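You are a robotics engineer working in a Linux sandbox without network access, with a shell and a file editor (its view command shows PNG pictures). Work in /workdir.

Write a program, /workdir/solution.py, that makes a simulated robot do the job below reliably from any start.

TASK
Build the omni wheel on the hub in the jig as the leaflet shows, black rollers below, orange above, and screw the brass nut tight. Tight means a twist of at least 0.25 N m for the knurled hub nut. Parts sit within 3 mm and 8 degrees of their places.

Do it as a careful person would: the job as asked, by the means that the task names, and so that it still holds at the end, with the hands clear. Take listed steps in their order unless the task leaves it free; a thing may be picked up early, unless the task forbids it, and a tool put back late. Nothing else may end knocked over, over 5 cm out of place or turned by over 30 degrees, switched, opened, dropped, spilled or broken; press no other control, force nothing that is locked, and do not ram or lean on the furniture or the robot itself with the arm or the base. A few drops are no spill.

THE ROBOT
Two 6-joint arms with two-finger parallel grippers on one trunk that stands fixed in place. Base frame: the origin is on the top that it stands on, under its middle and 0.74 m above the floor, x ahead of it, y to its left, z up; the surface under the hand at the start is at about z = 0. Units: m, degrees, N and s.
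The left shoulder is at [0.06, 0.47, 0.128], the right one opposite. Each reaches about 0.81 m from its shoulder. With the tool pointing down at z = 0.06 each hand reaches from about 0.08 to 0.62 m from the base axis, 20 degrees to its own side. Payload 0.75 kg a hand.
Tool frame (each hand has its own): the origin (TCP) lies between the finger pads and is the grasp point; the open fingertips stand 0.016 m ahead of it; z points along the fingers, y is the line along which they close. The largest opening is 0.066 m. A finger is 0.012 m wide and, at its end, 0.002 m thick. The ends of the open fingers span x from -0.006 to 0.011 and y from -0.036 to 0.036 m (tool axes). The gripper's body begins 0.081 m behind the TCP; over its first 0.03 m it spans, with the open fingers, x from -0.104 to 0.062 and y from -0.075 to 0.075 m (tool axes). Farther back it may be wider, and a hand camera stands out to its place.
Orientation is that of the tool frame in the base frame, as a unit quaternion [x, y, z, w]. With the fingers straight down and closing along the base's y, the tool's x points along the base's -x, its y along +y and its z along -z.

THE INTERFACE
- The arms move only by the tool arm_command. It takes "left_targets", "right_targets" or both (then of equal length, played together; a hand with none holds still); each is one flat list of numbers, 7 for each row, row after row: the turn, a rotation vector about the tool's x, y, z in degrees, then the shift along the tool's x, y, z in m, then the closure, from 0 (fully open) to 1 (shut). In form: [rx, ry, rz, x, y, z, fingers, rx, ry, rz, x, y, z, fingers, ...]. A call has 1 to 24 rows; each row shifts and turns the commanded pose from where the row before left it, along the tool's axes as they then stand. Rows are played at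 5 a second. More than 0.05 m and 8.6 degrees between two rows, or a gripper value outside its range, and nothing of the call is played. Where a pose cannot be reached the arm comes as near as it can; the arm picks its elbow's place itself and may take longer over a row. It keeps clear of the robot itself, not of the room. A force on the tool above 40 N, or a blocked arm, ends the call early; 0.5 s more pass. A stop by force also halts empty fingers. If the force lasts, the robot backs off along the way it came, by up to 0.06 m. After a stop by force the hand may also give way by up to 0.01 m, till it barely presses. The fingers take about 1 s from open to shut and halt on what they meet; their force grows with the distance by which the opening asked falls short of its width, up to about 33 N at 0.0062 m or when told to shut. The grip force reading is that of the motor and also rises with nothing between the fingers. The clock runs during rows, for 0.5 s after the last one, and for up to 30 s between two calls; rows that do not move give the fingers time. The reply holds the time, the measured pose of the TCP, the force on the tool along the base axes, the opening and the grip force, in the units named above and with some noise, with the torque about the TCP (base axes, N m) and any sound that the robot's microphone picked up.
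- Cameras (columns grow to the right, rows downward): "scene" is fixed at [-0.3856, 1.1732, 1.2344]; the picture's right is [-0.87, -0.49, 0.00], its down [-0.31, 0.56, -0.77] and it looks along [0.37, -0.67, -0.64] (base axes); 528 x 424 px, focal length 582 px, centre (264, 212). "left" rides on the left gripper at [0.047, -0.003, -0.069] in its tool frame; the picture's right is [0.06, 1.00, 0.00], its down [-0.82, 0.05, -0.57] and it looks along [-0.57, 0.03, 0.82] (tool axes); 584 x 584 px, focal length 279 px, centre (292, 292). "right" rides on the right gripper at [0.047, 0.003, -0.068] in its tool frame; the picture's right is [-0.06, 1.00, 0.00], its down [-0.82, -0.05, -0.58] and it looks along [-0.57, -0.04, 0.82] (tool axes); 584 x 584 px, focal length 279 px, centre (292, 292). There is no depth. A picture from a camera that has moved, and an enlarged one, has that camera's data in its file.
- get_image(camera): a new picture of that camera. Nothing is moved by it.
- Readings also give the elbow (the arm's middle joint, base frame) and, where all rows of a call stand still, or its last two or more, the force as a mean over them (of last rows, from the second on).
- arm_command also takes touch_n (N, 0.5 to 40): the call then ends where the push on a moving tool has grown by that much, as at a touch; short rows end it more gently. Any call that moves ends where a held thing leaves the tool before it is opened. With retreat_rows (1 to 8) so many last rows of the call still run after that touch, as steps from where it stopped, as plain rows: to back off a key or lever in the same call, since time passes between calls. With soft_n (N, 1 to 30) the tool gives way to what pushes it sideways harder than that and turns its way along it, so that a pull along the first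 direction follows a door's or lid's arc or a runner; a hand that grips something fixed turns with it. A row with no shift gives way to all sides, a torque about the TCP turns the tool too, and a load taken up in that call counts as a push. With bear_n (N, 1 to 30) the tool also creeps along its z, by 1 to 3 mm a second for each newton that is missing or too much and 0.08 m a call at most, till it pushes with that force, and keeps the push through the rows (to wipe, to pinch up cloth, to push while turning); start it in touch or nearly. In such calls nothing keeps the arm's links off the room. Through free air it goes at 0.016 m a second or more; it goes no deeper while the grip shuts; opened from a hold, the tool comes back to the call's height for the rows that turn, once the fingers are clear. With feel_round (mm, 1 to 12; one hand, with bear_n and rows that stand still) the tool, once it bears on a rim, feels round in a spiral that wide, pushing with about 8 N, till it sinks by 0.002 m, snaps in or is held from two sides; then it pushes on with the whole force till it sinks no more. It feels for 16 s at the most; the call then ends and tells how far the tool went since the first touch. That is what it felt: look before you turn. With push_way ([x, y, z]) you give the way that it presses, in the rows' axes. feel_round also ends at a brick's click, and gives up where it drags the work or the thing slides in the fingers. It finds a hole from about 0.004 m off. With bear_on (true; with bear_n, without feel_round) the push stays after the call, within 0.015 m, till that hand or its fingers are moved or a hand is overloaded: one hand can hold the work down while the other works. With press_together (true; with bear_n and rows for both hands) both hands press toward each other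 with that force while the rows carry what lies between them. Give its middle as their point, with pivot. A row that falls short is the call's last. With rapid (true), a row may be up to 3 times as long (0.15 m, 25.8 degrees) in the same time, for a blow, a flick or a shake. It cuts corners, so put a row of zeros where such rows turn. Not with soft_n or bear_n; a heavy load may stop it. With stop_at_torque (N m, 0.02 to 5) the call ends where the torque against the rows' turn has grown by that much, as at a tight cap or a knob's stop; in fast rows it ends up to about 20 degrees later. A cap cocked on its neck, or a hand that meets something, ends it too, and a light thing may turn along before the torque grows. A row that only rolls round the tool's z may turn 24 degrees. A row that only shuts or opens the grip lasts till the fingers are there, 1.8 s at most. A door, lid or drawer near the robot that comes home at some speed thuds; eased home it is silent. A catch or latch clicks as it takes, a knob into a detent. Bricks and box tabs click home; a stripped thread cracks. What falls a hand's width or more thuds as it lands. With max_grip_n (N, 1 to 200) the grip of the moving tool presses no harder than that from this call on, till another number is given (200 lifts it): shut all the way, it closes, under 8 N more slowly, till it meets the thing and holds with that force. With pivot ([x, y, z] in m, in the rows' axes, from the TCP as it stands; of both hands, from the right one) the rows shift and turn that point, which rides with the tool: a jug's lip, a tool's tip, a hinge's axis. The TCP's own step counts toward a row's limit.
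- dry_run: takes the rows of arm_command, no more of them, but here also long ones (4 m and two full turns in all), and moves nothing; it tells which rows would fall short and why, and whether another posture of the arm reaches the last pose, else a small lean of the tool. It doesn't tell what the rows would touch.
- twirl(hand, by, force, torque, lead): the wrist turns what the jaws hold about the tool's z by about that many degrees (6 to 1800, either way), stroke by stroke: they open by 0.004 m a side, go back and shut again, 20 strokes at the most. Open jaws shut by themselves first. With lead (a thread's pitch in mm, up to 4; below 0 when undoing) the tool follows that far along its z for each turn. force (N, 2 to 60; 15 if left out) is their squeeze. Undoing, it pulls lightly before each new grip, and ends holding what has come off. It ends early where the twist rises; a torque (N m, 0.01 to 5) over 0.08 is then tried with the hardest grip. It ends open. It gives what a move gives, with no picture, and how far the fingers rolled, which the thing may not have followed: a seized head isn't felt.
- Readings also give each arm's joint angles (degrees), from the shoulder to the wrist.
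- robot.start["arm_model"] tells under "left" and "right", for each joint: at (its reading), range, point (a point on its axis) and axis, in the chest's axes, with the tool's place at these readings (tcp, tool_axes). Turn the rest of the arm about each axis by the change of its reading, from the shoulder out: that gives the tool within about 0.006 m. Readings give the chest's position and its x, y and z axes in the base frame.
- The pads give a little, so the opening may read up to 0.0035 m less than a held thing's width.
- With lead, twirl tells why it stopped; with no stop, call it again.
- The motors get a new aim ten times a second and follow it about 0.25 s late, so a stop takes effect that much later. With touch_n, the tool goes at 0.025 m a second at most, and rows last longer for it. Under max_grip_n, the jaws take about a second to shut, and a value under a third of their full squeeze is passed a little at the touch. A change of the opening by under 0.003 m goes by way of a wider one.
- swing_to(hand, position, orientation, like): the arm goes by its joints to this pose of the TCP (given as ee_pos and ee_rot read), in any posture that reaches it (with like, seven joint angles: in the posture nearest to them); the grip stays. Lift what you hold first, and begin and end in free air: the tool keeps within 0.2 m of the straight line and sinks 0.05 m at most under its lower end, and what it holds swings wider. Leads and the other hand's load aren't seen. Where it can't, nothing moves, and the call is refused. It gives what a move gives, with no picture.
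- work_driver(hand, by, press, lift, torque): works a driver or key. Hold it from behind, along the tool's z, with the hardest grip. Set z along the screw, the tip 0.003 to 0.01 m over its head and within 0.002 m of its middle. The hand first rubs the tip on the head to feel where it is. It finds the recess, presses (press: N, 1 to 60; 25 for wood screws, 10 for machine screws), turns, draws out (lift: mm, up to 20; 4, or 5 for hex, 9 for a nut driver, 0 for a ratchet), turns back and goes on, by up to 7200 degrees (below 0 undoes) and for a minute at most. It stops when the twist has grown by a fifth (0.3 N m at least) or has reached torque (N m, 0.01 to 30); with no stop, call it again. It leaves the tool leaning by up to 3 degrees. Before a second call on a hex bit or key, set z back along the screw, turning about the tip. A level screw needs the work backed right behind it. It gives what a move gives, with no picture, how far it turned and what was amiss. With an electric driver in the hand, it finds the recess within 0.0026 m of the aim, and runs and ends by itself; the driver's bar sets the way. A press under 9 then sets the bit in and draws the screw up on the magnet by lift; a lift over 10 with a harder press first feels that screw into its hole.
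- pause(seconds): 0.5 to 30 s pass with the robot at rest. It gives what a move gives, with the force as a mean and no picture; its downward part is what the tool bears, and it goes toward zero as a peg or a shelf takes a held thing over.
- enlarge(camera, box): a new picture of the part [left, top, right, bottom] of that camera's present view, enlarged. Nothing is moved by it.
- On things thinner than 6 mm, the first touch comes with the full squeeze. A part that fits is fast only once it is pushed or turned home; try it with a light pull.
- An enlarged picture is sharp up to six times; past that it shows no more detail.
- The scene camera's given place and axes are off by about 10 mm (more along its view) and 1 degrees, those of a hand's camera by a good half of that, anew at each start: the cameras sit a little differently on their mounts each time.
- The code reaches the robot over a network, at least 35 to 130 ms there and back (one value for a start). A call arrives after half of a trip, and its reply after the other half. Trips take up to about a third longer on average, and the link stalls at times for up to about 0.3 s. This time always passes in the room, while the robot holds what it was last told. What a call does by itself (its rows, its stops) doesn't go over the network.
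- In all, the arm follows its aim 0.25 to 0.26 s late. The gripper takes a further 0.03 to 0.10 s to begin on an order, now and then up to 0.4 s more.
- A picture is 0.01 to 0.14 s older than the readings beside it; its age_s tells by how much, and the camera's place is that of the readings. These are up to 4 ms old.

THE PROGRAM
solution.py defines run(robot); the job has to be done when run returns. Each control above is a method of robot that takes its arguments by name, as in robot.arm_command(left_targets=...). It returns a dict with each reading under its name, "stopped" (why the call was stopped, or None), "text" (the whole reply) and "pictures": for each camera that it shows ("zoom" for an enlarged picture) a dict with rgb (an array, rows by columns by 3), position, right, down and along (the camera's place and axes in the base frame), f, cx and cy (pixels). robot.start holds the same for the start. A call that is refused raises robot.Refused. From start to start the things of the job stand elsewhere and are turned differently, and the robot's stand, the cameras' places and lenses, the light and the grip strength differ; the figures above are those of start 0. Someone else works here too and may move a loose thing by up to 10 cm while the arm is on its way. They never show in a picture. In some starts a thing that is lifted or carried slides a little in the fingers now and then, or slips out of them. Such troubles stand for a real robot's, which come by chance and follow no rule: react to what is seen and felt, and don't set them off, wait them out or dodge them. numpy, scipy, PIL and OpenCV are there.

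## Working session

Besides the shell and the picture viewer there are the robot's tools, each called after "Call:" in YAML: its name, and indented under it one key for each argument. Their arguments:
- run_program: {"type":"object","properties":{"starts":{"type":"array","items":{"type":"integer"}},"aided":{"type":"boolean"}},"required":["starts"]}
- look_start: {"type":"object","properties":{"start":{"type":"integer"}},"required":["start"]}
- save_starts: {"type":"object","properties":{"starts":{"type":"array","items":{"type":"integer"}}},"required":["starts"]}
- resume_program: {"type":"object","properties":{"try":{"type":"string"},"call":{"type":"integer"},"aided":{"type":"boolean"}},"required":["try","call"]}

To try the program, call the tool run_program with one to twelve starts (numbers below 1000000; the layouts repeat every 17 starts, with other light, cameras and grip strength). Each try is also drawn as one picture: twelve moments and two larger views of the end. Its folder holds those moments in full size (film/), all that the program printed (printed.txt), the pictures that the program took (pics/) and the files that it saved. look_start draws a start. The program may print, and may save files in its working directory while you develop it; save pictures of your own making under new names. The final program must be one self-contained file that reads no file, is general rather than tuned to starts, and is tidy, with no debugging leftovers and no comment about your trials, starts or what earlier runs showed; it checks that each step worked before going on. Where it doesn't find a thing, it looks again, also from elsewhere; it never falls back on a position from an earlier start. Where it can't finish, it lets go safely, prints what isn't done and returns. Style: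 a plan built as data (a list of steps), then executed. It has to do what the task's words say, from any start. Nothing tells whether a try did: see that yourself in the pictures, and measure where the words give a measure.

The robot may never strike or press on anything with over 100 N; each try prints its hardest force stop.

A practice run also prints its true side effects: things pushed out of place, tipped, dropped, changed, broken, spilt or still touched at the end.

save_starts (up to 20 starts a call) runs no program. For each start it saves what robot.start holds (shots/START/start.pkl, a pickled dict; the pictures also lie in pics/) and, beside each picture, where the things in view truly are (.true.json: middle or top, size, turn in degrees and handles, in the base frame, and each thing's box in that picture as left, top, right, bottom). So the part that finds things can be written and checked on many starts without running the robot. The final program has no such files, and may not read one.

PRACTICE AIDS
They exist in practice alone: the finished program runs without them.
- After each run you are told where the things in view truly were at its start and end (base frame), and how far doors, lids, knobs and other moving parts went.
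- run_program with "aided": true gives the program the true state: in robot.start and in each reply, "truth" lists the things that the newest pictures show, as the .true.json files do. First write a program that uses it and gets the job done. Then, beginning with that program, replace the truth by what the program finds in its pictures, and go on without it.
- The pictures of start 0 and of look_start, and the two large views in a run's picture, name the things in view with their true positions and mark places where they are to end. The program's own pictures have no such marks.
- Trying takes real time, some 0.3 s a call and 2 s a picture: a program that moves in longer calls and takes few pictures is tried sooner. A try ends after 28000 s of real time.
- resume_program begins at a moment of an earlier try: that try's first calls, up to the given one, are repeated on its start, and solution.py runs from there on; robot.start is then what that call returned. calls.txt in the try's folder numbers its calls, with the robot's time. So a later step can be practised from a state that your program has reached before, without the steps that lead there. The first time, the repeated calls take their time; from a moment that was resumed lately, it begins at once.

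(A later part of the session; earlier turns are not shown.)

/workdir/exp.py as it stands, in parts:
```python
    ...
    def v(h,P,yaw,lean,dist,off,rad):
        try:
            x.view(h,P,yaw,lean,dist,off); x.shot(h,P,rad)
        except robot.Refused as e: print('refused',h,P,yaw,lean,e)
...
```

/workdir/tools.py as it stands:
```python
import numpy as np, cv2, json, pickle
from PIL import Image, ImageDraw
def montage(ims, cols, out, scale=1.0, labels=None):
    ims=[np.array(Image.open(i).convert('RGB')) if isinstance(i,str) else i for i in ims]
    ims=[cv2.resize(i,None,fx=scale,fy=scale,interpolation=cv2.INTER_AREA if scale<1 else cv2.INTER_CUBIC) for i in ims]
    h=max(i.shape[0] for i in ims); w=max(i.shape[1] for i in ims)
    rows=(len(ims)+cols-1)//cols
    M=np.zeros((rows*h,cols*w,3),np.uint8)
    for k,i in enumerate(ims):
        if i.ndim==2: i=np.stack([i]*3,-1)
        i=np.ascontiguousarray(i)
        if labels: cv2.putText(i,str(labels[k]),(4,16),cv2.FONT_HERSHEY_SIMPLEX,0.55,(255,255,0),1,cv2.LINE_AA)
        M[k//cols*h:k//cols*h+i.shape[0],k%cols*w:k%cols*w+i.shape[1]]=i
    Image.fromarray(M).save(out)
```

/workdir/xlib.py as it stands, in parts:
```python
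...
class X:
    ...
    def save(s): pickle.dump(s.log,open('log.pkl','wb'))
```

View /workdir/tmp/m1.png

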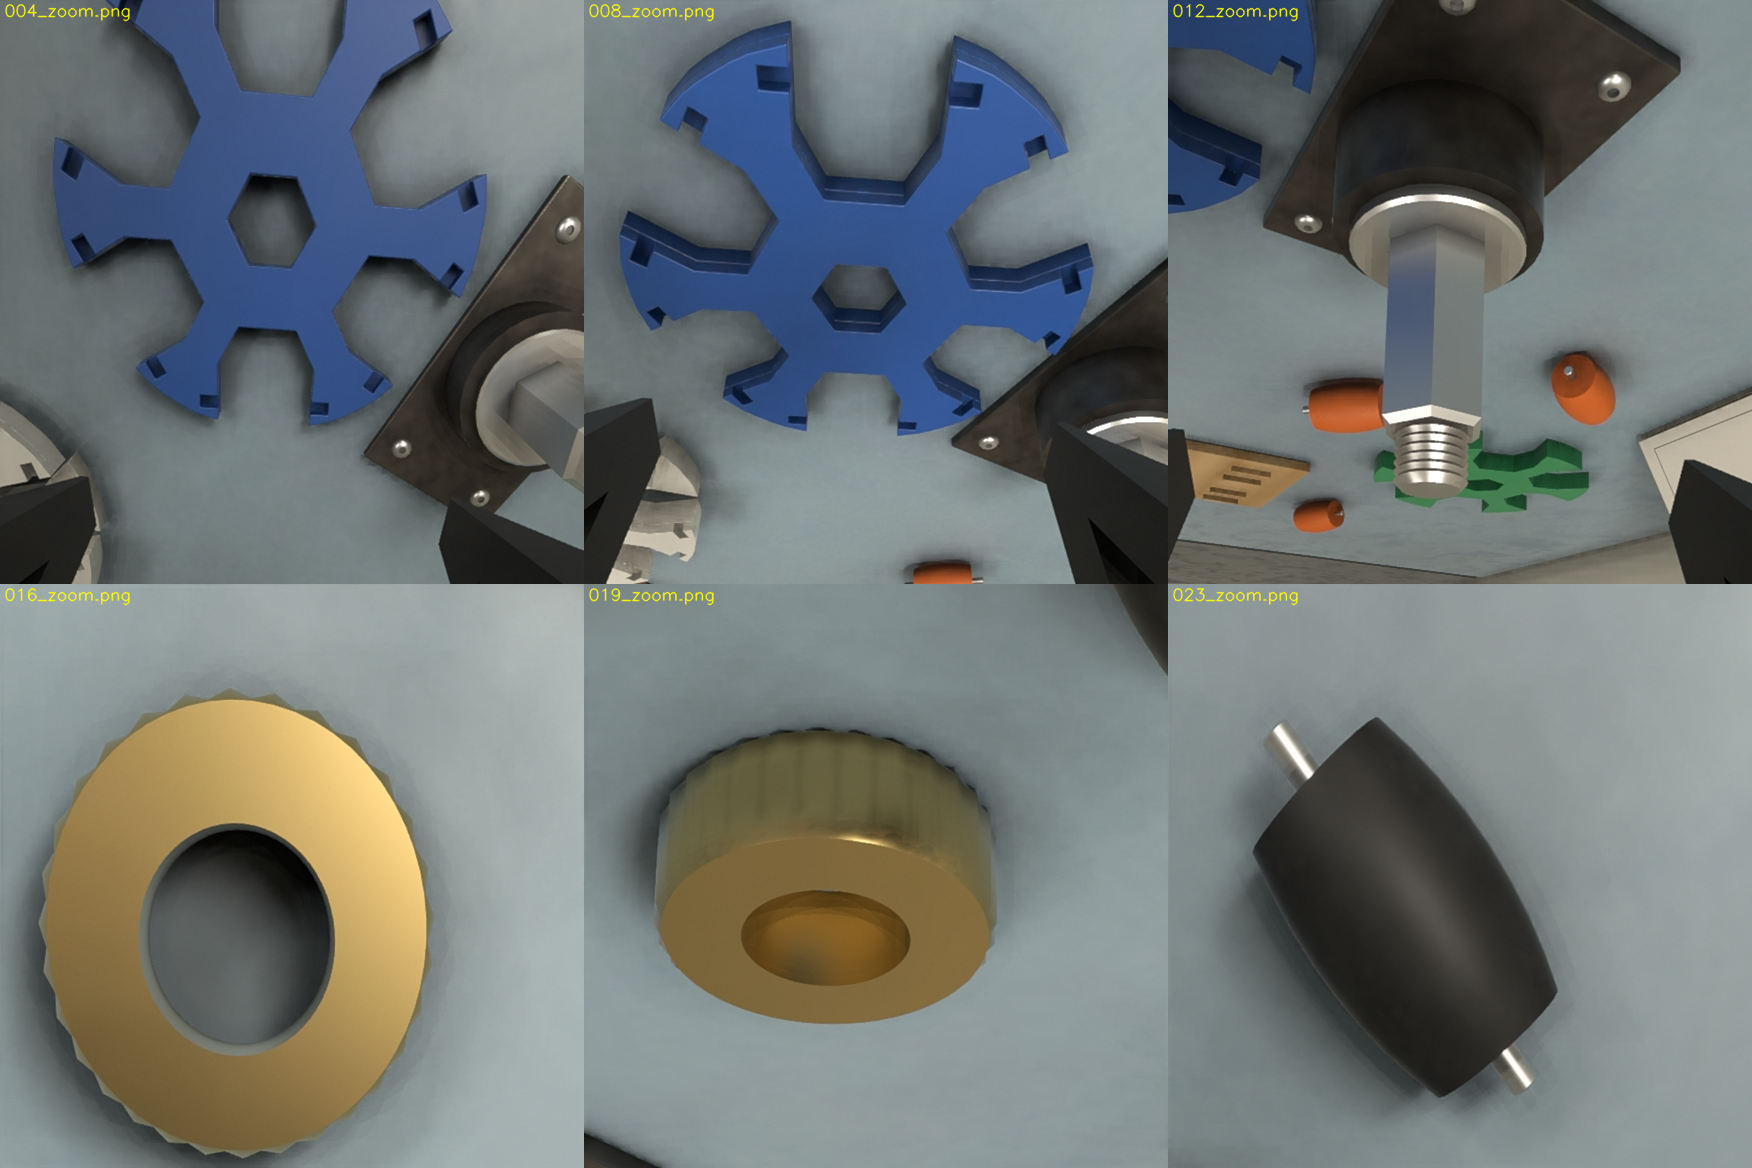

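View /workdir/tmp/m2.png

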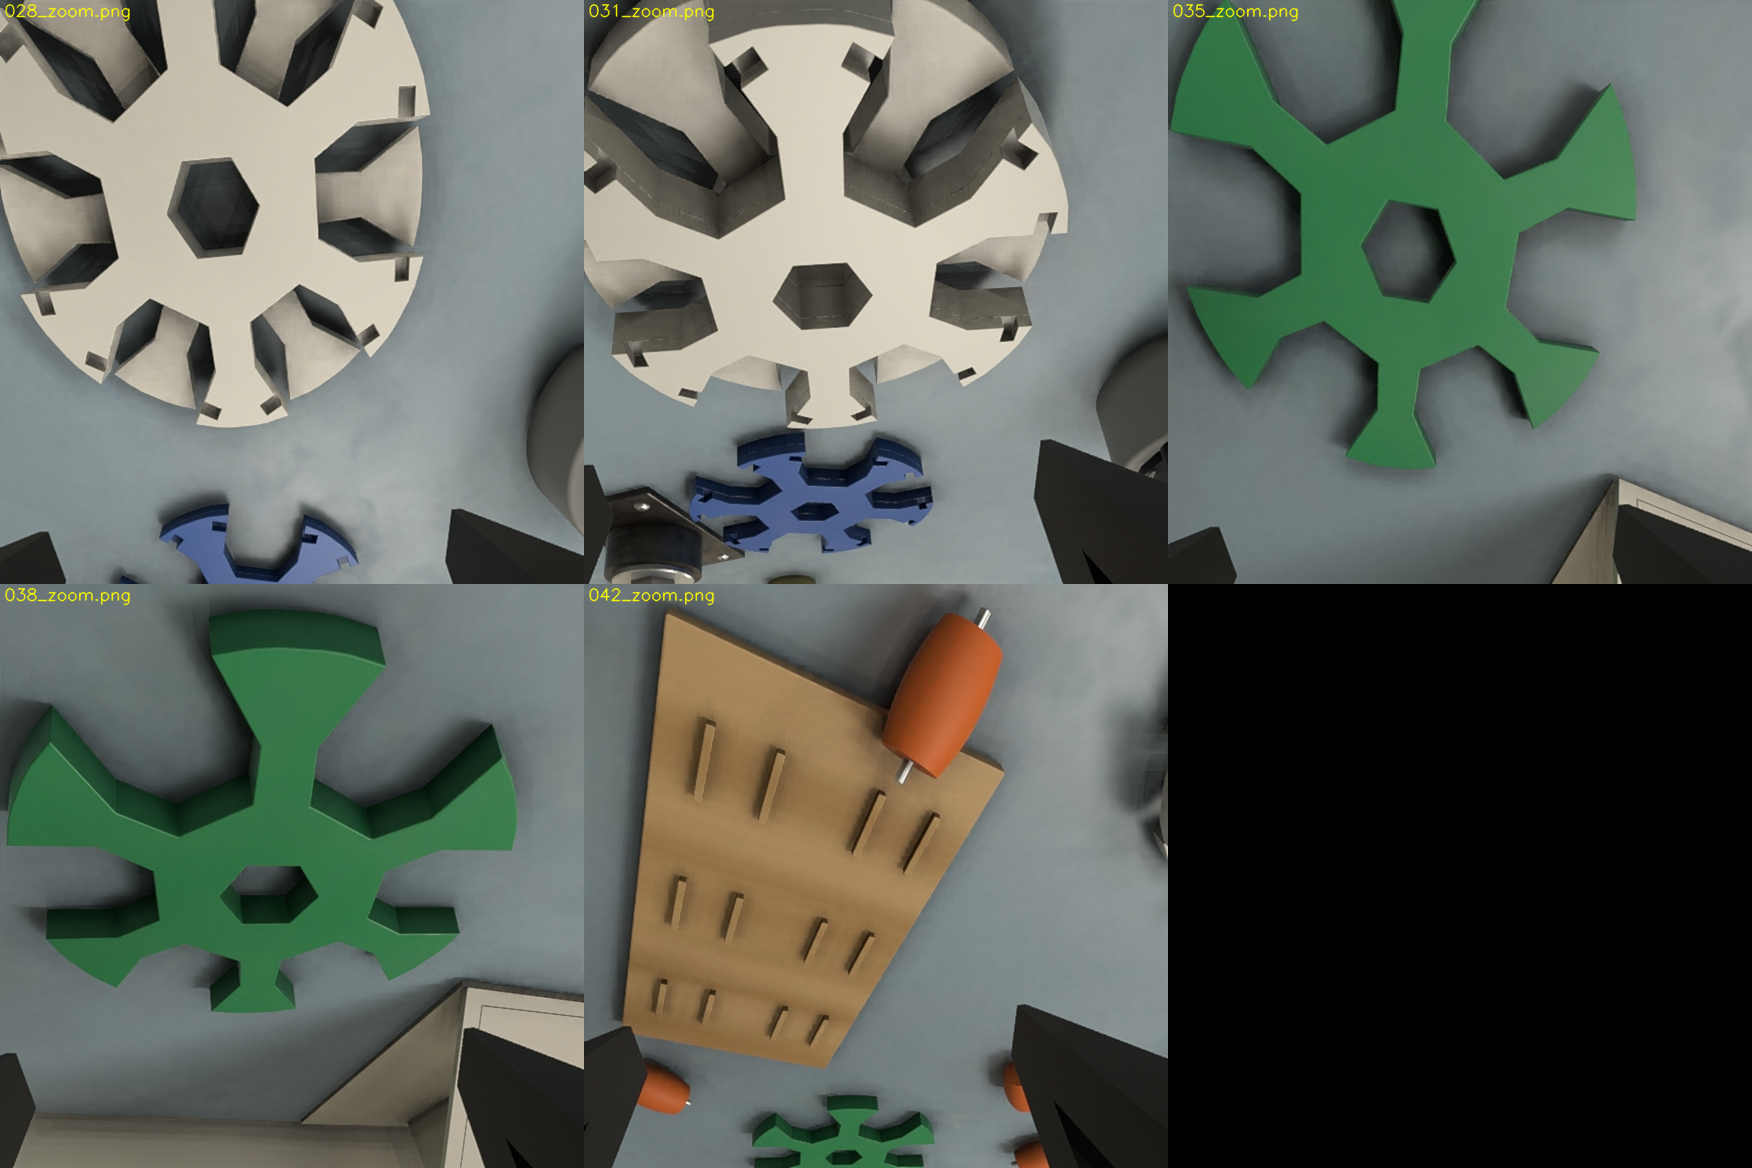

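```bash
cd /workdir; cat >> tools.py <<'EOF'
def loadpic(path):
    p=json.load(open(path.replace('.png','.json'))); p={k:np.array(v) if isinstance(v,list) else v for k,v in p.items()}
    p['rgb']=np.array(Image.open(path).convert('RGB')); return p
def camR(p): return np.array([p['right'],p['down'],p['along']]).T
EOF
cat > fit0.py <<'EOF'
from tools import *
from scipy.optimize import least_squares
from scipy.spatial.transform import Rotation as Ro
p=loadpic('runs/005_start0/pics/004_zoom.png')
obs=[]
# (kind, k, side, u, v)
P={0:dict(b=[(241,91),(315,97)],f=[(215,37),(344,44)]),
1:dict(b=[(349,129),(374,206)],f=[(379,74),(421,208)],o=[(452,30),(486,175)]),
2:dict(b=[(368,256),(332,310)],f=[(417,260),(344,355)],o=[(461,296),(392,386)]),
3:dict(b=[(298,331),(238,327)],f=[(313,366),(219,359)],o=[(309,425),(219,419)]),
4:dict(b=[(204,301),(171,241)],f=[(186,343),(121,238)],o=[(136,369),(76,268)]),
5:dict(b=[(169,188),(200,117)],f=[(124,184),(173,58)],o=[(55,137),None])}
Hx=[(252,173),(298,177),(316,226),(293,268),(247,265),(227,218)]
def pts(g):
    r0,w0,r1,w1,w2,a=g; X=[];U=[]
    for k,d in P.items():
        c,s=np.cos(-k*np.pi/3),np.sin(-k*np.pi/3)
        for n,l in d.items():
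            r,w={'b':(r0,w0),'f':(r1,w1),'o':(np.sqrt(0.0735**2-w2**2),w2)}[n]
            for sg,u in zip((1,-1),l):
                if u: X.append([c*r-s*w*sg,s*r+c*w*sg,0]);U.append(u)
    for k,u in enumerate(Hx):
        t=np.radians(30-60*k); X.append([a/np.cos(np.pi/6)*np.cos(t),a/np.cos(np.pi/6)*np.sin(t),0]);U.append(u)
    return np.array(X),np.array(U,float)
def proj(X,x):
    W=Ro.from_rotvec(x[:3]).apply(X)+x[3:6]; v=(W-p['position'])@camR(p); return v[:,:2]/v[:,2:]*p['f']+[p['cx'],p['cy']]
def res(x):
    X,U=pts(x[6:]); return (proj(X,x)-U-0.5).ravel()
r=least_squares(res,[0,0,2.1,0.216,0.035,0.012,0.035,0.01,0.045,0.017,0.017,0.012])
print(np.degrees(Ro.from_rotvec(r.x[:3]).as_euler('zyx')),r.x[3:6],r.x[6:]*1000,np.std(r.fun))
# rectify
g=(np.arange(1200)-599.5)*0.000133; X=np.stack(list(np.meshgrid(g,-g))+[np.zeros((1200,1200))],-1).reshape(-1,3)
m=(proj(X,r.x)-0.5).astype(np.float32).reshape(1200,1200,2)
im=cv2.remap(p['rgb'],m[...,0],m[...,1],cv2.INTER_CUBIC)
for k in range(-7,8):
    c=int(599.5+k*0.01/0.000133); cv2.line(im,(c,0),(c,1199),(255,255,0),1); cv2.line(im,(0,c),(1199,c),(255,255,0),1)
Image.fromarray(im[300:900,:700]).save('tmp/m1.png')
EOF
python3 fit0.py
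```

```text
[119.38974633  -0.8748569   -0.95988068] [0.21421369 0.02427363 0.0013621 ] [34.29324475 11.24575964 47.61279149 19.41032873 19.46714498 13.54725172] 1.793196535879039
```

View /workdir/tmp/m1.png

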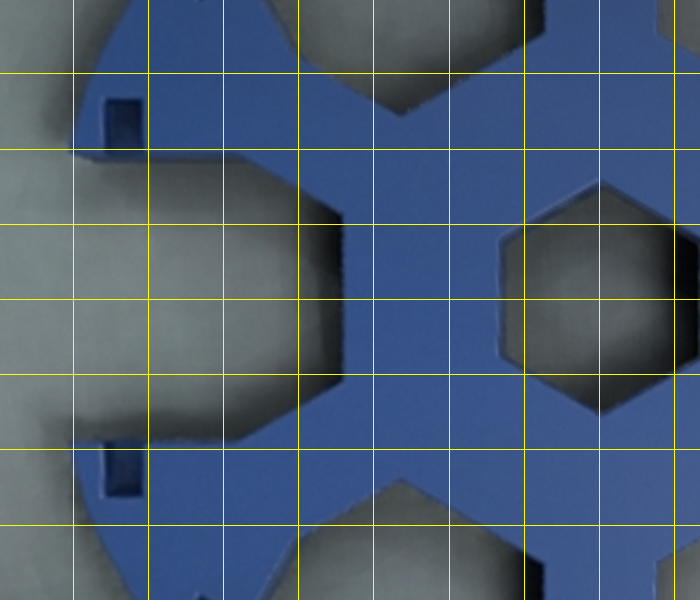

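```bash
cd /workdir; python3 -c "
from tools import *
L=[(3,'left'),(4,'left'),(6,'right'),(8,'right'),(9,'left'),(11,'right'),(14,'left'),(15,'right')]
montage([f'shots/{i}/pics/000_{c}.png' for i,c in L],4,'tmp/m1.png',scale=0.75,labels=L)"; ls -la --time-style=full-iso runs
```

```text
total 24
drwxr-xr-x 6 agent agent 4096 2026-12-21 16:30:26.837279193 +0000 .
drwxr-xr-x 7 agent agent 4096 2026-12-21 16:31:39.817281708 +0000 ..
drwxr-xr-x 3 agent agent 4096 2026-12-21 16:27:03.393272181 +0000 002_start1
drwxr-xr-x 4 agent agent 4096 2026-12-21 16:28:32.433275250 +0000 003_start0
drwxr-xr-x 4 agent agent 4096 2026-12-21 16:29:57.997278199 +0000 004_start0
drwxr-xr-x 4 agent agent 4096 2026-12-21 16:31:02.733280430 +0000 005_start0
```

View /workdir/tmp/m1.png

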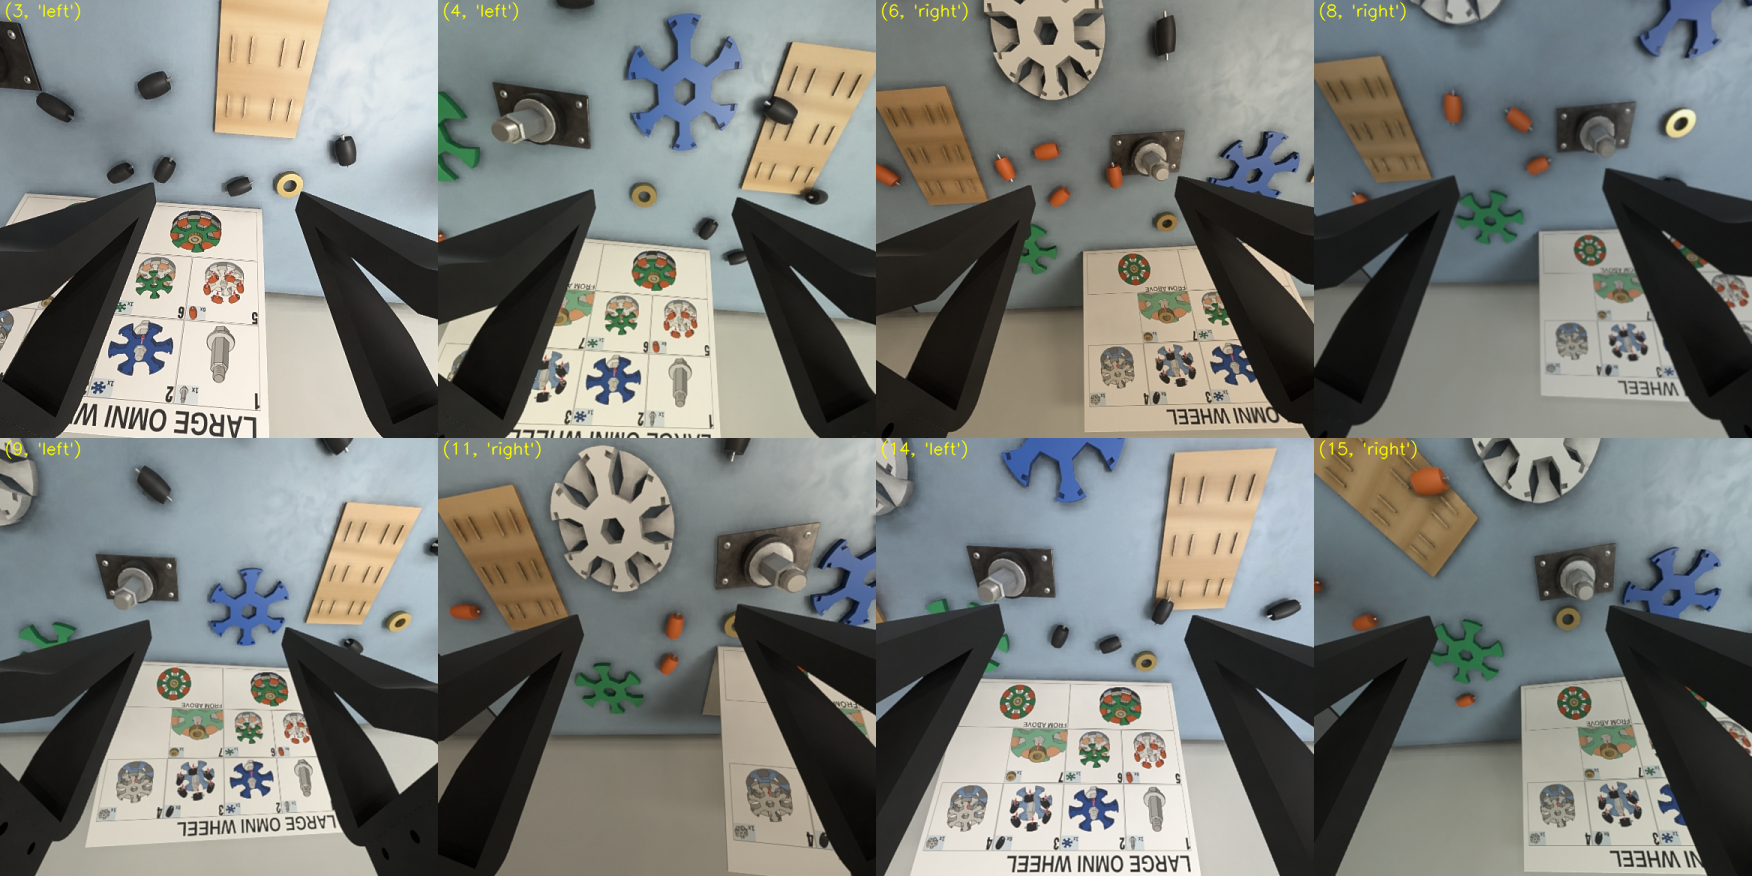

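```bash
mkdir -p /workdir/src; cd /workdir; cat > src/a_base.py <<'EOF'
import cv2
import numpy as np
from scipy.spatial.transform import Rotation

MM = 0.001
EX, EY, EZ = np.eye(3)


# ---------------------------------------------------------------- geometry

def turn(axis, degrees):
    """Rotation matrix about a unit axis."""
    return cv2.Rodrigues(np.asarray(axis, float) * np.radians(degrees))[0]


def pose(rot=None, pos=(0, 0, 0)):
    out = np.eye(4)
    if rot is not None:
        out[:3, :3] = rot
    out[:3, 3] = pos
    return out


def shift(x=0.0, y=0.0, z=0.0):
    return pose(None, (x, y, z))


def spin(axis, degrees):
    return pose(turn(axis, degrees))


def inv(T):
    return pose(T[:3, :3].T, -T[:3, :3].T @ T[:3, 3])


def apply(T, points):
    return np.asarray(points) @ T[:3, :3].T + T[:3, 3]


def rotvec(rot):
    return Rotation.from_matrix(rot[:3, :3]).as_rotvec()


def twist(v):
    """Pose from a shift (m) and a rotation vector (rad)."""
    return pose(cv2.Rodrigues(np.array(v[3:], float))[0], v[:3])


def untwist(T):
    return np.concatenate([T[:3, 3], rotvec(T)])


def norm(v):
    return float(np.linalg.norm(v))


def unit(v):
    return v / (np.linalg.norm(v, axis=-1, keepdims=True) + 1e-12)


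def angle_of(rot):
    return float(np.degrees(norm(rotvec(rot))))


def heading(v):
    return float(np.degrees(np.arctan2(v[1], v[0])))


def wrap(degrees, period=360.0):
    return (degrees + period / 2) % period - period / 2


def rotation_between(a, b):
    axis = np.cross(a, b)
    return turn(unit(axis), np.degrees(np.arctan2(norm(axis), np.dot(a, b))))


def spread(*sigmas):
    """Standard deviations of a pose, from three in mm and three in degrees."""
    return np.concatenate([np.array(sigmas[:3]) * MM, np.radians(sigmas[3:])])
EOF
cat > src/b_shapes.py <<'EOF'


# ---------------------------------------------------------------- shapes of the parts

RIM = 73.5 * MM
POCKET = np.array([(34.2, 11.1), (47.8, 19.2)]) * MM
SLOT_MID, SLOT_HALF, SLOT_END = 63.3 * MM, 2.6 * MM, 26.5 * MM
HOLE_FLAT = 13.4 * MM


def ring(radius, corners=48, start=0.0):
    a = np.radians(start) + np.arange(corners) * 2 * np.pi / corners
    return radius * np.stack([np.cos(a), np.sin(a)], 1)


def hexagon(flat):
    """Hexagon with a flat side toward x."""
    return ring(flat / np.cos(np.pi / 6), 6, 30.0)


def star(first_pocket, slotted):
    """Outline of a plate with six roller pockets."""
    half = POCKET[1, 1]
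    side = [*POCKET]
    if slotted:
        near, far = SLOT_MID - SLOT_HALF, SLOT_MID + SLOT_HALF
        side += [(near, half), (near, SLOT_END), (far, SLOT_END), (far, half)]
    a = np.arcsin(half / RIM)
    arc = [(RIM * np.cos(t), RIM * np.sin(t)) for t in np.linspace(a, np.pi / 3 - a, 5)]
    back = np.array(side[::-1]) * (1, -1) @ turn(EZ, 60)[:2, :2].T
    sector = np.vstack([side, arc, back])
    return np.vstack([sector @ turn(EZ, first_pocket + 60 * k)[:2, :2].T for k in range(6)])


def along_outline(outline, step):
    """Evenly spaced points on a closed outline, clear of its corners, with their directions."""
    points, ways = [], []
    for a, b in zip(outline, np.roll(outline, -1, 0)):
        count = max(1, int(round(norm(b - a) / step)))
        part = (np.arange(count)[:, None] + 0.5) / count
        points.append(a + (0.1 + 0.8 * part) * (b - a) if count > 1 else a + part * (b - a))
        ways.append(np.tile(unit(b - a), (count, 1)))
    return np.vstack(points), np.vstack(ways)


def lifted(flat, z):
    return np.column_stack([flat, np.full(len(flat), z)])


class Prism:
    """An outline, with or without a hole, drawn up from one height to another."""
    CELL = 0.25 * MM

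    def __init__(self, outline, low, high, hole=None, step=2.5 * MM, foot=False):
        self.low, self.high, self.outline = low, high, outline
        loops = [outline] if hole is None else [outline, hole[::-1]]
        points, ways = (np.vstack(v) for v in zip(*(along_outline(k, step) for k in loops)))
        self.points, self.ways = lifted(points, high), lifted(ways, 0.0)
        self.outward = np.cross(self.ways, EZ)
        self.foot = foot
        self.reach = np.abs(outline).max() + 2 * MM
        size = int(2 * self.reach / self.CELL) + 1
        solid = np.zeros((size, size), np.uint8)
        for loop, value in zip(loops, (1, 0)):
            cv2.fillPoly(solid, [np.int32((loop + self.reach) / self.CELL * 16)], value, shift=4)
        self.solid = cv2.erode(solid, np.ones((3, 3), np.uint8)).astype(bool)

    def edges(self, eye):
        points, ways = self.points, self.ways
        if self.foot:
            facing = np.einsum("ij,ij->i", self.outward, unit(eye - points)) > 0.1
            points = np.vstack([points, points[facing] - EZ * (self.high - self.low)])
            ways = np.vstack([ways, ways[facing]])
        return points, ways

    def hides(self, points, eye):
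        ray = eye - points
        rise = np.maximum(ray[:, 2], 1e-6)
        first = np.clip((self.low - points[:, 2]) / rise, 0, 1)
        last = np.clip((self.high - 0.2 * MM - points[:, 2]) / rise, 0, 1)
        part = first[:, None] + (last - first)[:, None] * np.linspace(0.05, 1, 8)
        flat = points[:, None, :2] + part[..., None] * ray[:, None, :2]
        cell = np.clip(np.rint((flat + self.reach) / self.CELL).astype(int), 0, len(self.solid) - 1)
        return self.solid[cell[..., 1], cell[..., 0]].any(1) & (last > first)


class Group:
    """Shapes at fixed places; those in `covers` hide edges but add none."""

    def __init__(self, parts, covers=()):
        def placed(items):
            return [p if isinstance(p, tuple) else (p, np.eye(4)) for p in items]
        self.parts, self.covers = placed(parts), placed(covers)

    def edges(self, eye):
        all_points, all_ways = [], []
        for shape, T in self.parts:
            points, ways = shape.edges(apply(inv(T), eye))
            all_points.append(apply(T, points))
            all_ways.append(ways @ T[:3, :3].T)
        return np.vstack(all_points), np.vstack(all_ways)

    def hides(self, points, eye):
        hidden = np.zeros(len(points), bool)
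        for shape, T in self.parts + self.covers:
            back = inv(T)
            hidden |= shape.hides(apply(back, points), apply(back, eye))
        return hidden
EOF
cat > src/c_vision.py <<'EOF'


# ---------------------------------------------------------------- pictures and edge fitting

class Picture:
    """A camera picture. Poses fitted in it are in the camera's frame (right, down, along)."""

    def __init__(self, data):
        self.rgb = np.asarray(data["rgb"])
        self.f, self.centre = float(data["f"]), np.array([data["cx"], data["cy"]], float) - 0.5
        self.size = np.array(self.rgb.shape[1::-1])
        axes = np.column_stack([data["right"], data["down"], data["along"]])
        self.stated = pose(Rotation.from_matrix(axes).as_matrix(), data["position"])
        self.tone = np.sqrt(cv2.GaussianBlur(self.rgb.astype(np.float32), (0, 0), 0.8) + 6.0)
        self.blind = np.zeros(self.rgb.shape[:2], bool)
        self._slopes = {}

    def pixels(self, points):
        return points[..., :2] / np.maximum(points[..., 2:], 1e-3) * self.f + self.centre

    def rays(self, pixels):
        flat = (np.asarray(pixels, float) - self.centre) / self.f
        return np.concatenate([flat, np.ones(flat.shape[:-1] + (1,))], -1)

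    def shows(self, pixels, border=3):
        inside = ((pixels >= border) & (pixels <= self.size - 1 - border)).all(-1)
        cell = np.clip(np.rint(pixels).astype(int), 0, self.size - 1)
        return inside & ~self.blind[cell[..., 1], cell[..., 0]]

    def read(self, image, pixels):
        pixels = pixels.astype(np.float32)
        return cv2.remap(image, pixels[..., 0], pixels[..., 1], cv2.INTER_LINEAR, borderMode=cv2.BORDER_REPLICATE)

    def slopes(self, blur):
        """Edge strength, capped and blurred, for each of eight edge directions."""
        if blur not in self._slopes:
            gx, gy = (cv2.Sobel(self.tone, cv2.CV_32F, *d, scale=0.125) for d in ((1, 0), (0, 1)))
            xx, yy, xy = (gx * gx).sum(2), (gy * gy).sum(2), (gx * gy).sum(2)
            power = np.sqrt(xx + yy)
            level = np.where(self.blind, 0, power ** 2 / (power ** 2 + 0.2 ** 2)).astype(np.float32)
            way = np.arctan2(2 * xy, xx - yy)
            layers = [level * np.maximum(np.cos(way - k * np.pi / 4), 0) ** 2 for k in range(8)]
            self._slopes[blur] = np.stack([cv2.GaussianBlur(v - 0.25 * level, (0, 0), blur) for v in layers])
        return self._slopes[blur]


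def visible_edges(pic, shape, T, covers=()):
    """Edge points of a shape that the picture shows: own frame, pixels, and pixel normals."""
    eye = inv(T)[:3, 3]
    points, ways = shape.edges(eye)
    seen = apply(T, points)
    pixels = pic.pixels(seen)
    keep = pic.shows(pixels) & (seen[:, 2] > 0.02)
    keep[keep] = ~shape.hides(points[keep], eye)
    for cover, place in covers:
        keep[keep] = ~cover.hides(apply(inv(place), seen[keep]), inv(place)[:3, 3])
    run = unit(pic.pixels(apply(T, points + 1e-4 * ways)) - pixels)[keep]
    return points[keep], pixels[keep], np.column_stack([-run[:, 1], run[:, 0]])


def edge_offsets(pic, pixels, normals, reach):
    """Edges met along each normal: their offsets (px) and strengths, the strongest five."""
    steps = np.arange(-int(reach) - 2, int(reach) + 3, dtype=float)
    line = pixels[:, None] + steps[None, :, None] * normals[:, None]
    side = normals[:, None, ::-1] * (1, -1)
    tone = sum(pic.read(pic.tone, line + k * side) for k in (-1.5, 0.0, 1.5)) / 3
    slope = np.linalg.norm(tone[:, 2:] - tone[:, :-2], axis=2) / 2
    before, here, after = slope[:, :-2], slope[:, 1:-1], slope[:, 2:]
    peak = (here > before) & (here >= after) & pic.shows(line[:, 2:-2], 1)
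    offset = steps[2:-2] + np.clip(0.5 * (before - after) / np.minimum(before - 2 * here + after, -1e-6), -0.5, 0.5)
    strength = np.where(peak & (here > 0.06), here ** 2 / (here ** 2 + 0.22 ** 2), 0.0)
    best = np.argsort(-strength, axis=1)[:, :5]
    return np.take_along_axis(offset, best, 1), np.take_along_axis(strength, best, 1)


class Fit:
    def __init__(self, T, score=0.0, count=0, info=None):
        self.T, self.score, self.count = T, score, count
        self.info = np.zeros((6, 6)) if info is None else info


def slide(pic, shape, T, reach, covers=()):
    """Move a shape across the picture, by up to `reach` metres, to where its edges match best."""
    points, pixels, normals = visible_edges(pic, shape, T, covers)
    if len(points) < 8:
        return Fit(T)
    skip = max(1, len(points) // 160)
    middle = apply(T, points.mean(0))
    radius = reach * pic.f / middle[2]
    step = max(1, int(radius / 14))
    layers = pic.slopes(max(1.5, float(step)))
    way = np.rint(np.arctan2(normals[::skip, 1], normals[::skip, 0]) / np.pi * 8).astype(int) % 8
    grid = np.arange(-int(radius / step + 1), int(radius / step + 1) + 1) * step
    cell = np.rint(pixels[::skip]).astype(int)
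    cols = np.clip(cell[:, :1] + grid, 0, pic.size[0] - 1)
    rows = np.clip(cell[:, 1:] + grid, 0, pic.size[1] - 1)
    match = layers[way[:, None, None], rows[:, :, None], cols[:, None, :]].mean(0)
    match *= 1 - 0.15 * (grid[:, None] ** 2 + grid[None] ** 2) / grid[-1] ** 2
    row, col = np.unravel_index(match.argmax(), match.shape)
    move = np.array([grid[col], grid[row], 0.0]) * middle[2] / pic.f
    return Fit(pose(T[:3, :3], T[:3, 3] + move), float(match.max()), len(points))


def refine(pic, shape, T, sigma, reach=2.5 * MM, covers=(), prior=None):
    """Fit a shape's edges to the picture's, held to the prior pose by `sigma` (own frame)."""
    prior = T if prior is None else prior
    stiff = np.diag(1 / np.asarray(sigma) ** 2)
    fit = Fit(T)
    for shrink in (1.0, 0.6, 0.35, 0.2, 0.0, 0.0):
        points, pixels, normals = visible_edges(pic, shape, T, covers)
        if len(points) < 8:
            return Fit(T)
        scale = pic.f / np.median(apply(T, points)[:, 2])
        fine = max(0.9, 0.25 * MM * scale)
        width = max(fine, shrink * reach * scale)
        offsets, strength = edge_offsets(pic, pixels, normals, 2.5 * width)
        for _ in range(3):
            seen = apply(T, points)
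            miss = offsets - np.einsum("ij,ij->i", pic.pixels(seen) - pixels, normals)[:, None]
            like = strength * np.exp(-0.5 * (miss / width) ** 2)
            pick = like.argmax(1)[:, None]
            miss, weight = np.take_along_axis(miss, pick, 1)[:, 0], like.max(1)
            pull = np.column_stack([normals, -np.einsum("ij,ij->i", normals, seen[:, :2] / seen[:, 2:])])
            pull = (pull * pic.f / seen[:, 2:]) @ T[:3, :3]
            jac = np.hstack([pull, np.cross(points, pull)])
            info = (jac.T * weight) @ jac / (4 * width ** 2)
            push = jac.T @ (weight * miss) / (4 * width ** 2) + stiff @ untwist(inv(T) @ prior)
            T = T @ twist(np.linalg.solve(info + stiff, push))
        fit = Fit(T, float(weight.mean()), len(points), info)
    return fit
EOF
cat > build.sh <<'EOF'
#!/bin/bash
cd /workdir; cat src/[a-z]_*.py > lib.py
EOF
chmod +x build.sh; ./build.sh
cat >> tools.py <<'EOF'
def draw(pic,items,up=1):
    import lib
    im=cv2.resize(pic.rgb,None,fx=up,fy=up,interpolation=cv2.INTER_CUBIC)
    for k,it in enumerate(items):
        shape,T=it[:2]; cov=it[2] if len(it)>2 else ()
        _,px,_=lib.visible_edges(pic,shape,T,cov)
        for u in px: cv2.circle(im,tuple(np.int32(((u+0.5)*up-0.5)*16)),14,[(255,0,0),(0,255,0),(255,0,255),(0,255,255),(255,255,0)][k%5],-1,cv2.LINE_AA,4)
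    return im
EOF
cat > t1.py <<'EOF'
from tools import *; from lib import *
import time
hole=hexagon(HOLE_FLAT)
BL=Prism(star(0,True),0,12*MM,hole); GR=Prism(star(30,False),0,12*MM,hole)
MI=Group([Prism(star(30,True),15*MM,30*MM,hole),Prism(star(0,False),0,15*MM)])
ims=[]
for n,sh,c,yaw in [(4,BL,[0.216,0.035,0],178),(8,BL,[0.216,0.035,0],178),(28,MI,[0.145,-0.148,0],-167),(31,MI,[0.145,-0.148,0],-167),(35,GR,[0.503,-0.209,0],76),(38,GR,[0.503,-0.209,0],76)]:
    pic=Picture(loadpic(f'runs/005_start0/pics/{n:03d}_zoom.png'))
    t=time.time()
    T0=inv(pic.stated)@pose(turn(EZ,yaw),c)
    best=None
    for s in (0.92,0.96,1,1.04,1.08):
        T=T0.copy(); T[:3,3]*=s
        f=slide(pic,sh,T,0.025); f=refine(pic,sh,f.T,spread(20,20,20,5,5,5),4*MM)
        if best is None or f.score>best.score: best=f
    f=best
    W=pic.stated@f.T
    print(n,round(f.score,2),f.count,(W[:3,3]-c)*1000,np.degrees(rotvec(W@spin(EZ,-yaw))),np.sqrt(np.diag(np.linalg.inv(f.info)))*[1000,1000,1000,57,57,57],time.time()-t)
    ims.append(draw(pic,[(sh,f.T)]))
montage(ims,3,'tmp/m1.png')
EOF
python3 -c "
import numpy as np; np.set_printoptions(precision=2,suppress=True,linewidth=200); exec(open('t1.py').read())"; echo "np.set_printoptions(precision=2,suppress=True,linewidth=200)" >> tools.py
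```

```text
4 0.8 377 [ -1.97 -10.76  -9.13] [-0.79 -0.3   1.28] [0.06 0.06 0.2  0.31 0.3  0.05] 0.5943164825439453
8 0.83 438 [ -0.65 -10.77  -4.07] [-0.91  0.46  1.02] [0.08 0.11 0.14 0.1  0.1  0.06] 0.5707945823669434
28 0.61 570 [27.85 -3.81  2.65] [-1.92 -2.19  3.13] [0.09 0.1  0.19 0.24 0.22 0.05] 0.5429582595825195
31 0.64 589 [17.81 -5.48  1.91] [-1.71 -3.8   3.49] [0.09 0.15 0.13 0.09 0.09 0.06] 0.5703272819519043
35 0.59 336 [ 17.92 -10.46   8.96] [-2.23 -2.71  1.48] [0.05 0.06 0.19 0.3  0.26 0.08] 0.42319607734680176
38 0.59 366 [ 4.95 -6.71  5.23] [-3.63 -1.86  3.66] [0.12 0.15 0.15 0.11 0.12 0.13] 0.42098259925842285
```

View /workdir/tmp/m1.png

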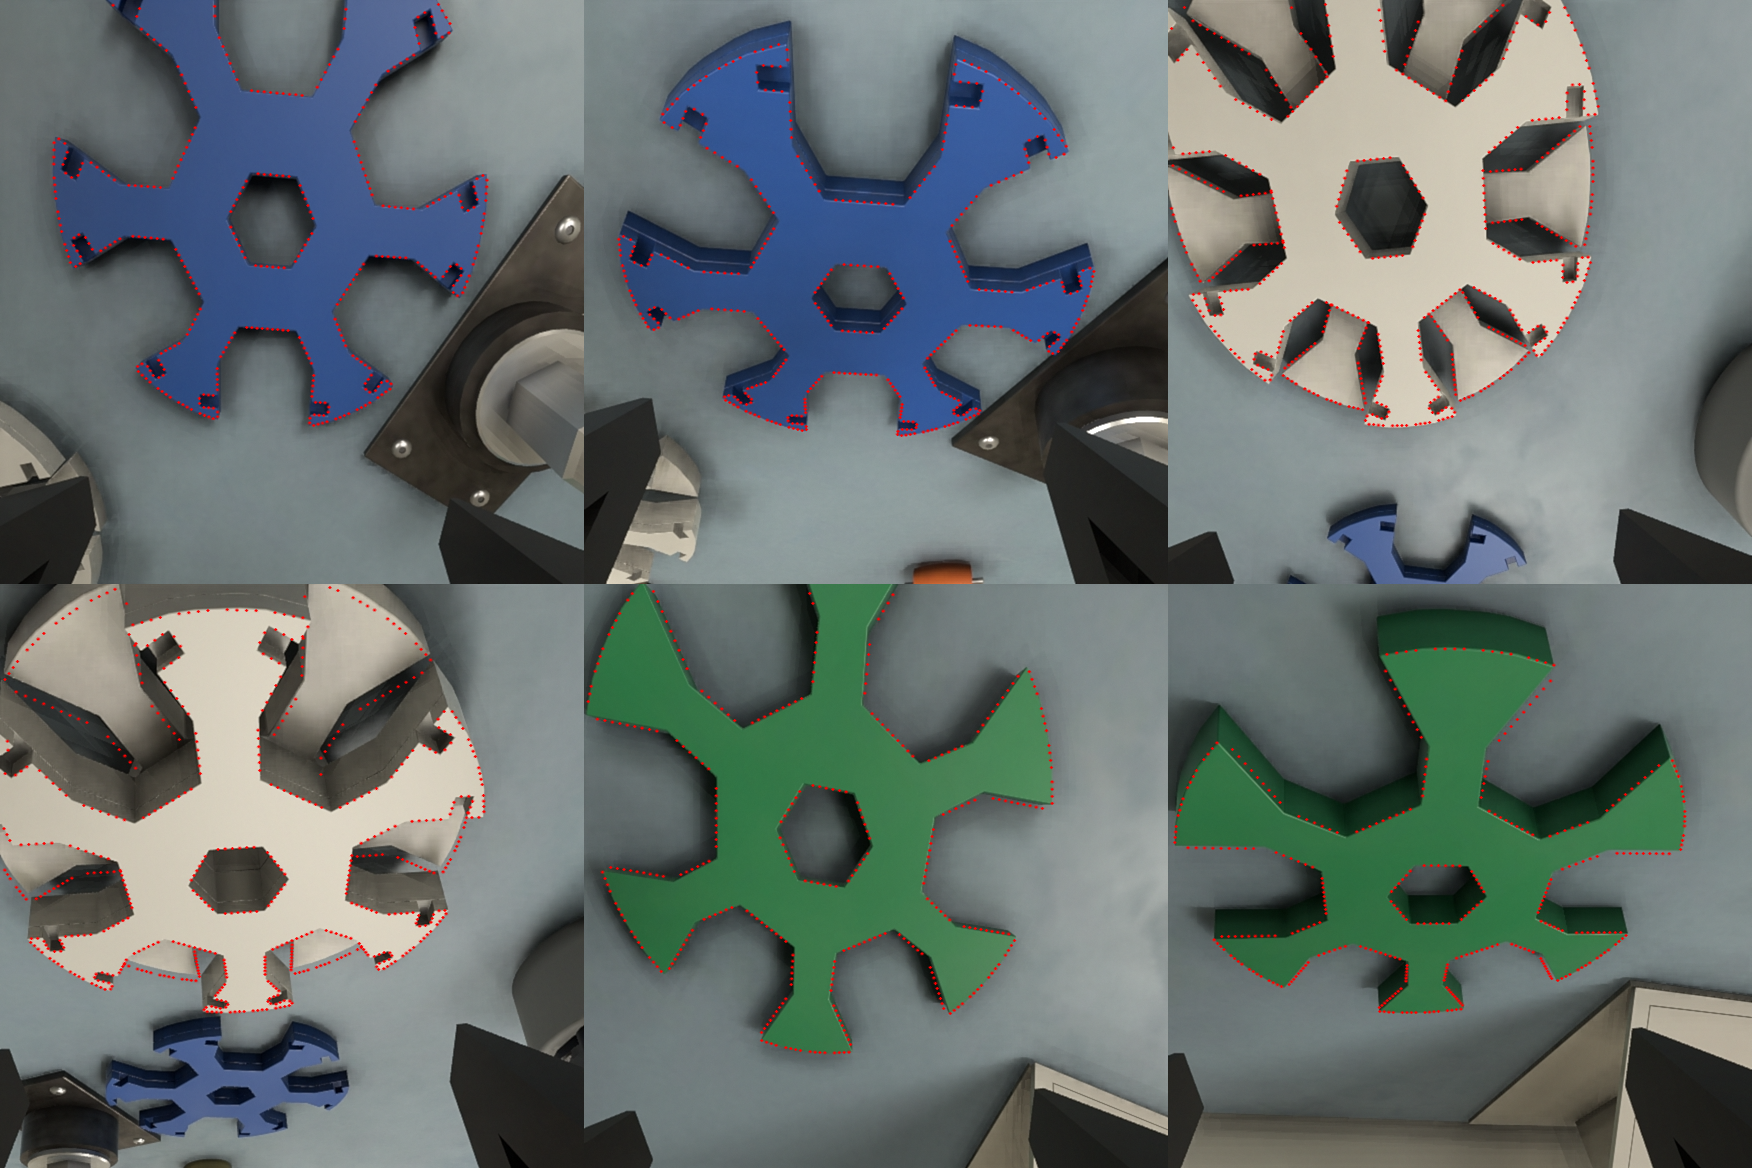

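```bash
cd /workdir; cat > src/e_kin.py <<'EOF'


# ---------------------------------------------------------------- the arms

class Chain:
    """Kinematics of one arm, from the model that the robot gives."""

    def __init__(self, model, chest):
        self.used = [k for k, (low, high) in enumerate(model["range"]) if high > low]
        self.zero = np.radians(np.array(model["at"])[self.used])
        self.limits = np.radians(np.array(model["range"])[self.used])
        self.points = apply(chest, np.array(model["point"])[self.used])
        self.axes = unit(np.array(model["axis"])[self.used]) @ chest[:3, :3].T
        tool = Rotation.from_matrix(np.array(model["tool_axes"]).T).as_matrix()
        self.tool = chest @ pose(tool, model["tcp"])
        self.shoulder = self.points[1]

    def forward(self, q):
        """Tool pose, and each joint's point and axis."""
        rot, pos = np.eye(3), np.zeros(3)
        points, axes = np.empty((6, 3)), np.empty((6, 3))
        for k in range(6):
            points[k], axes[k] = rot @ self.points[k] + pos, rot @ self.axes[k]
            rot = rot @ cv2.Rodrigues(self.axes[k] * (q[k] - self.zero[k]))[0]
            pos = points[k] - rot @ self.points[k]
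        return pose(rot, pos) @ self.tool, points, axes

    def jacobian(self, q):
        T, points, axes = self.forward(q)
        return T, np.vstack([np.cross(axes, T[:3, 3] - points).T, axes.T])

    def inverse(self, target, q):
        """Joint angles near `q` that give the pose, or None. Joint limits are not applied."""
        q = np.array(q, float)
        for _ in range(40):
            T, jac = self.jacobian(q)
            miss = np.concatenate([target[:3, 3] - T[:3, 3], cv2.Rodrigues(target[:3, :3] @ T[:3, :3].T)[0][:, 0]])
            if norm(miss) < 1e-6:
                return q
            step = np.linalg.solve(jac.T @ jac + 1e-6 * np.eye(6), jac.T @ miss)
            q += step * min(1.0, 0.5 / np.abs(step).max())
            q[2] = max(q[2], 0.02)
        return None

    def slack(self, q):
        """Degrees from the nearest joint limit."""
        if q is None:
            return -90.0
        return float(np.degrees(np.minimum(q - self.limits[:, 0], self.limits[:, 1] - q).min()))
EOF
./build.sh; cat > t2.py <<'EOF'
from tools import *; from lib import *
s=pickle.load(open('shots/0/start.pkl','rb')); log=pickle.load(open('runs/005_start0/log.pkl','rb'))
ch={h:Chain(s['arm_model'][h],pose(None,s['chest position'])) for h in ('left','right')}
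for n,k,r,p in log:
    if n=='swing_to':
        h=k['hand']; c=ch[h]; q=np.radians(np.array(r[h+'_joint angles'])[c.used]); T=c.forward(q)[0]
        M=pose(Rotation.from_quat(r[h+'_ee_rot']).as_matrix(),r[h+'_ee_pos'])
        C=pose(Rotation.from_quat(k['orientation']).as_matrix(),k['position'])
        print(h,np.degrees(q),(T[:3,3]-M[:3,3])*1000,np.degrees(rotvec(inv(T)@M)),'cmd-read',np.degrees(c.inverse(C,q)-c.inverse(M,q)),(M[:3,3]-C[:3,3])*1000)
c=ch['left']
def down(yaw=0, lean=0): return turn(EZ,yaw)@turn(EY,lean)@np.diag([-1.,1,-1])
for z in (0.015,0.06,0.11,0.16,0.22):
    out=[]
    for lean in (0,5,10,15,20,30):
        q=np.radians([0,0,90,0,90,0]); rs=[]
        for r in np.arange(0.1,0.8,0.005):
            q2=c.inverse(pose(down(0,-lean),[0.06+r,0.47,z]),q)
            if q2 is not None:
                q=q2
                if c.slack(q)>3 and q[2]>np.radians(25): rs.append(r)
        out.append(f'{lean}:{min(rs):.3f}-{max(rs):.3f}')
    print(z,out)
EOF
python3 t2.py
```

```text
right [ 16.6 -19.6 106.6   0.   94.1  16.5] [-0.49  0.22  0.66] [-0.09  0.02  0.05] cmd-read [-0.22 -0.95  0.07 -0.07 -0.17 -0.22] [ 1.2  1.6 -3.8]
left [69.6 32.1 56.2 -0.1 92.3  9.8] [-0.1  -0.03  0.18] [0.02 0.09 0.09] cmd-read [-0.26 -0.33 -0.08  0.06 -0.24 -0.42] [-2.3  0.1 -3.3]
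left [ 74.6   0.  116.1  -9.2  41.8  20. ] [-0.36 -0.07  0.  ] [ 0.05 -0.07 -0.04] cmd-read [ 0.18 -1.38  0.08 -0.21 -0.37  0.46] [ 0.6   1.31 -9.84]
left [ 55.  -10.  130.6  12.8  16.6 -16.1] [-0.36  0.07  0.36] [ 0.02  0.02 -0.03] cmd-read [-0.04 -1.19  0.14  0.13 -0.63  0.01] [-0.85  0.14 -8.84]
left [49.6 15.4 98.1 -0.1 67.2  9.4] [-0.26 -0.2  -0.22] [ 0.03 -0.08 -0.07] cmd-read [-0.23  0.06 -1.23  0.08  0.6  -0.13] [-4.1   2.61 -5.5 ]
left [ 64.1 -26.1 151.5 -41.4  23.7  58. ] [-0.29  0.53 -0.21] [ 0.08 -0.13  0.08] cmd-read [ 0.02 -0.77 -0.    0.16 -0.19 -0.18] [ 0.24  1.04 -3.87]
left [ 44.2   4.6 111.7  -0.2  64.6   4.1] [-0.09 -0.08  0.54] [-0.03  0.11  0.09] cmd-read [-0.1  -0.17 -0.78  0.22 -0.01  0.05] [-3.3   3.31 -4.7 ]
left [ 16.7 -19.6 107.6  -0.1  93.6  16. ] [-0.46 -0.11  0.1 ] [ 0.08 -0.09 -0.08] cmd-read [-0.35 -0.87 -0.91  0.05  0.33  0.22] [-0.4 -1.3 -8.5]
right [75.2  4.7 94.5 -0.2 82.3  0.6] [ 0.3  -0.21  0.17] [-0.02 -0.01 -0.05] cmd-read [-0.07 -0.21 -0.98  0.18 -0.26 -0.46] [-1.06 -4.8  -6.4 ]
right [ 70.5 -32.3 143.1   7.3  40.7 -13.9] [0.42 0.14 0.16] [-0.09  0.03  0.02] cmd-read [-0.06 -0.63  0.15 -0.05 -0.45 -0.01] [-0.7  -0.39 -2.67]Traceback (most recent call last):
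  File "/workdir/t2.py", line 9, in <module>
    print(h,np.degrees(q),(T[:3,3]-M[:3,3])*1000,np.degrees(rotvec(inv(T)@M)),'cmd-read',np.degrees(c.inverse(C,q)-c.inverse(M,q)),(M[:3,3]-C[:3,3])*1000)
                                                                                                    ~~~~~~~~~~~~~~^~~~~~~~~~~~~~~
TypeError: unsupported operand type(s) for -: 'NoneType' and 'float'
```

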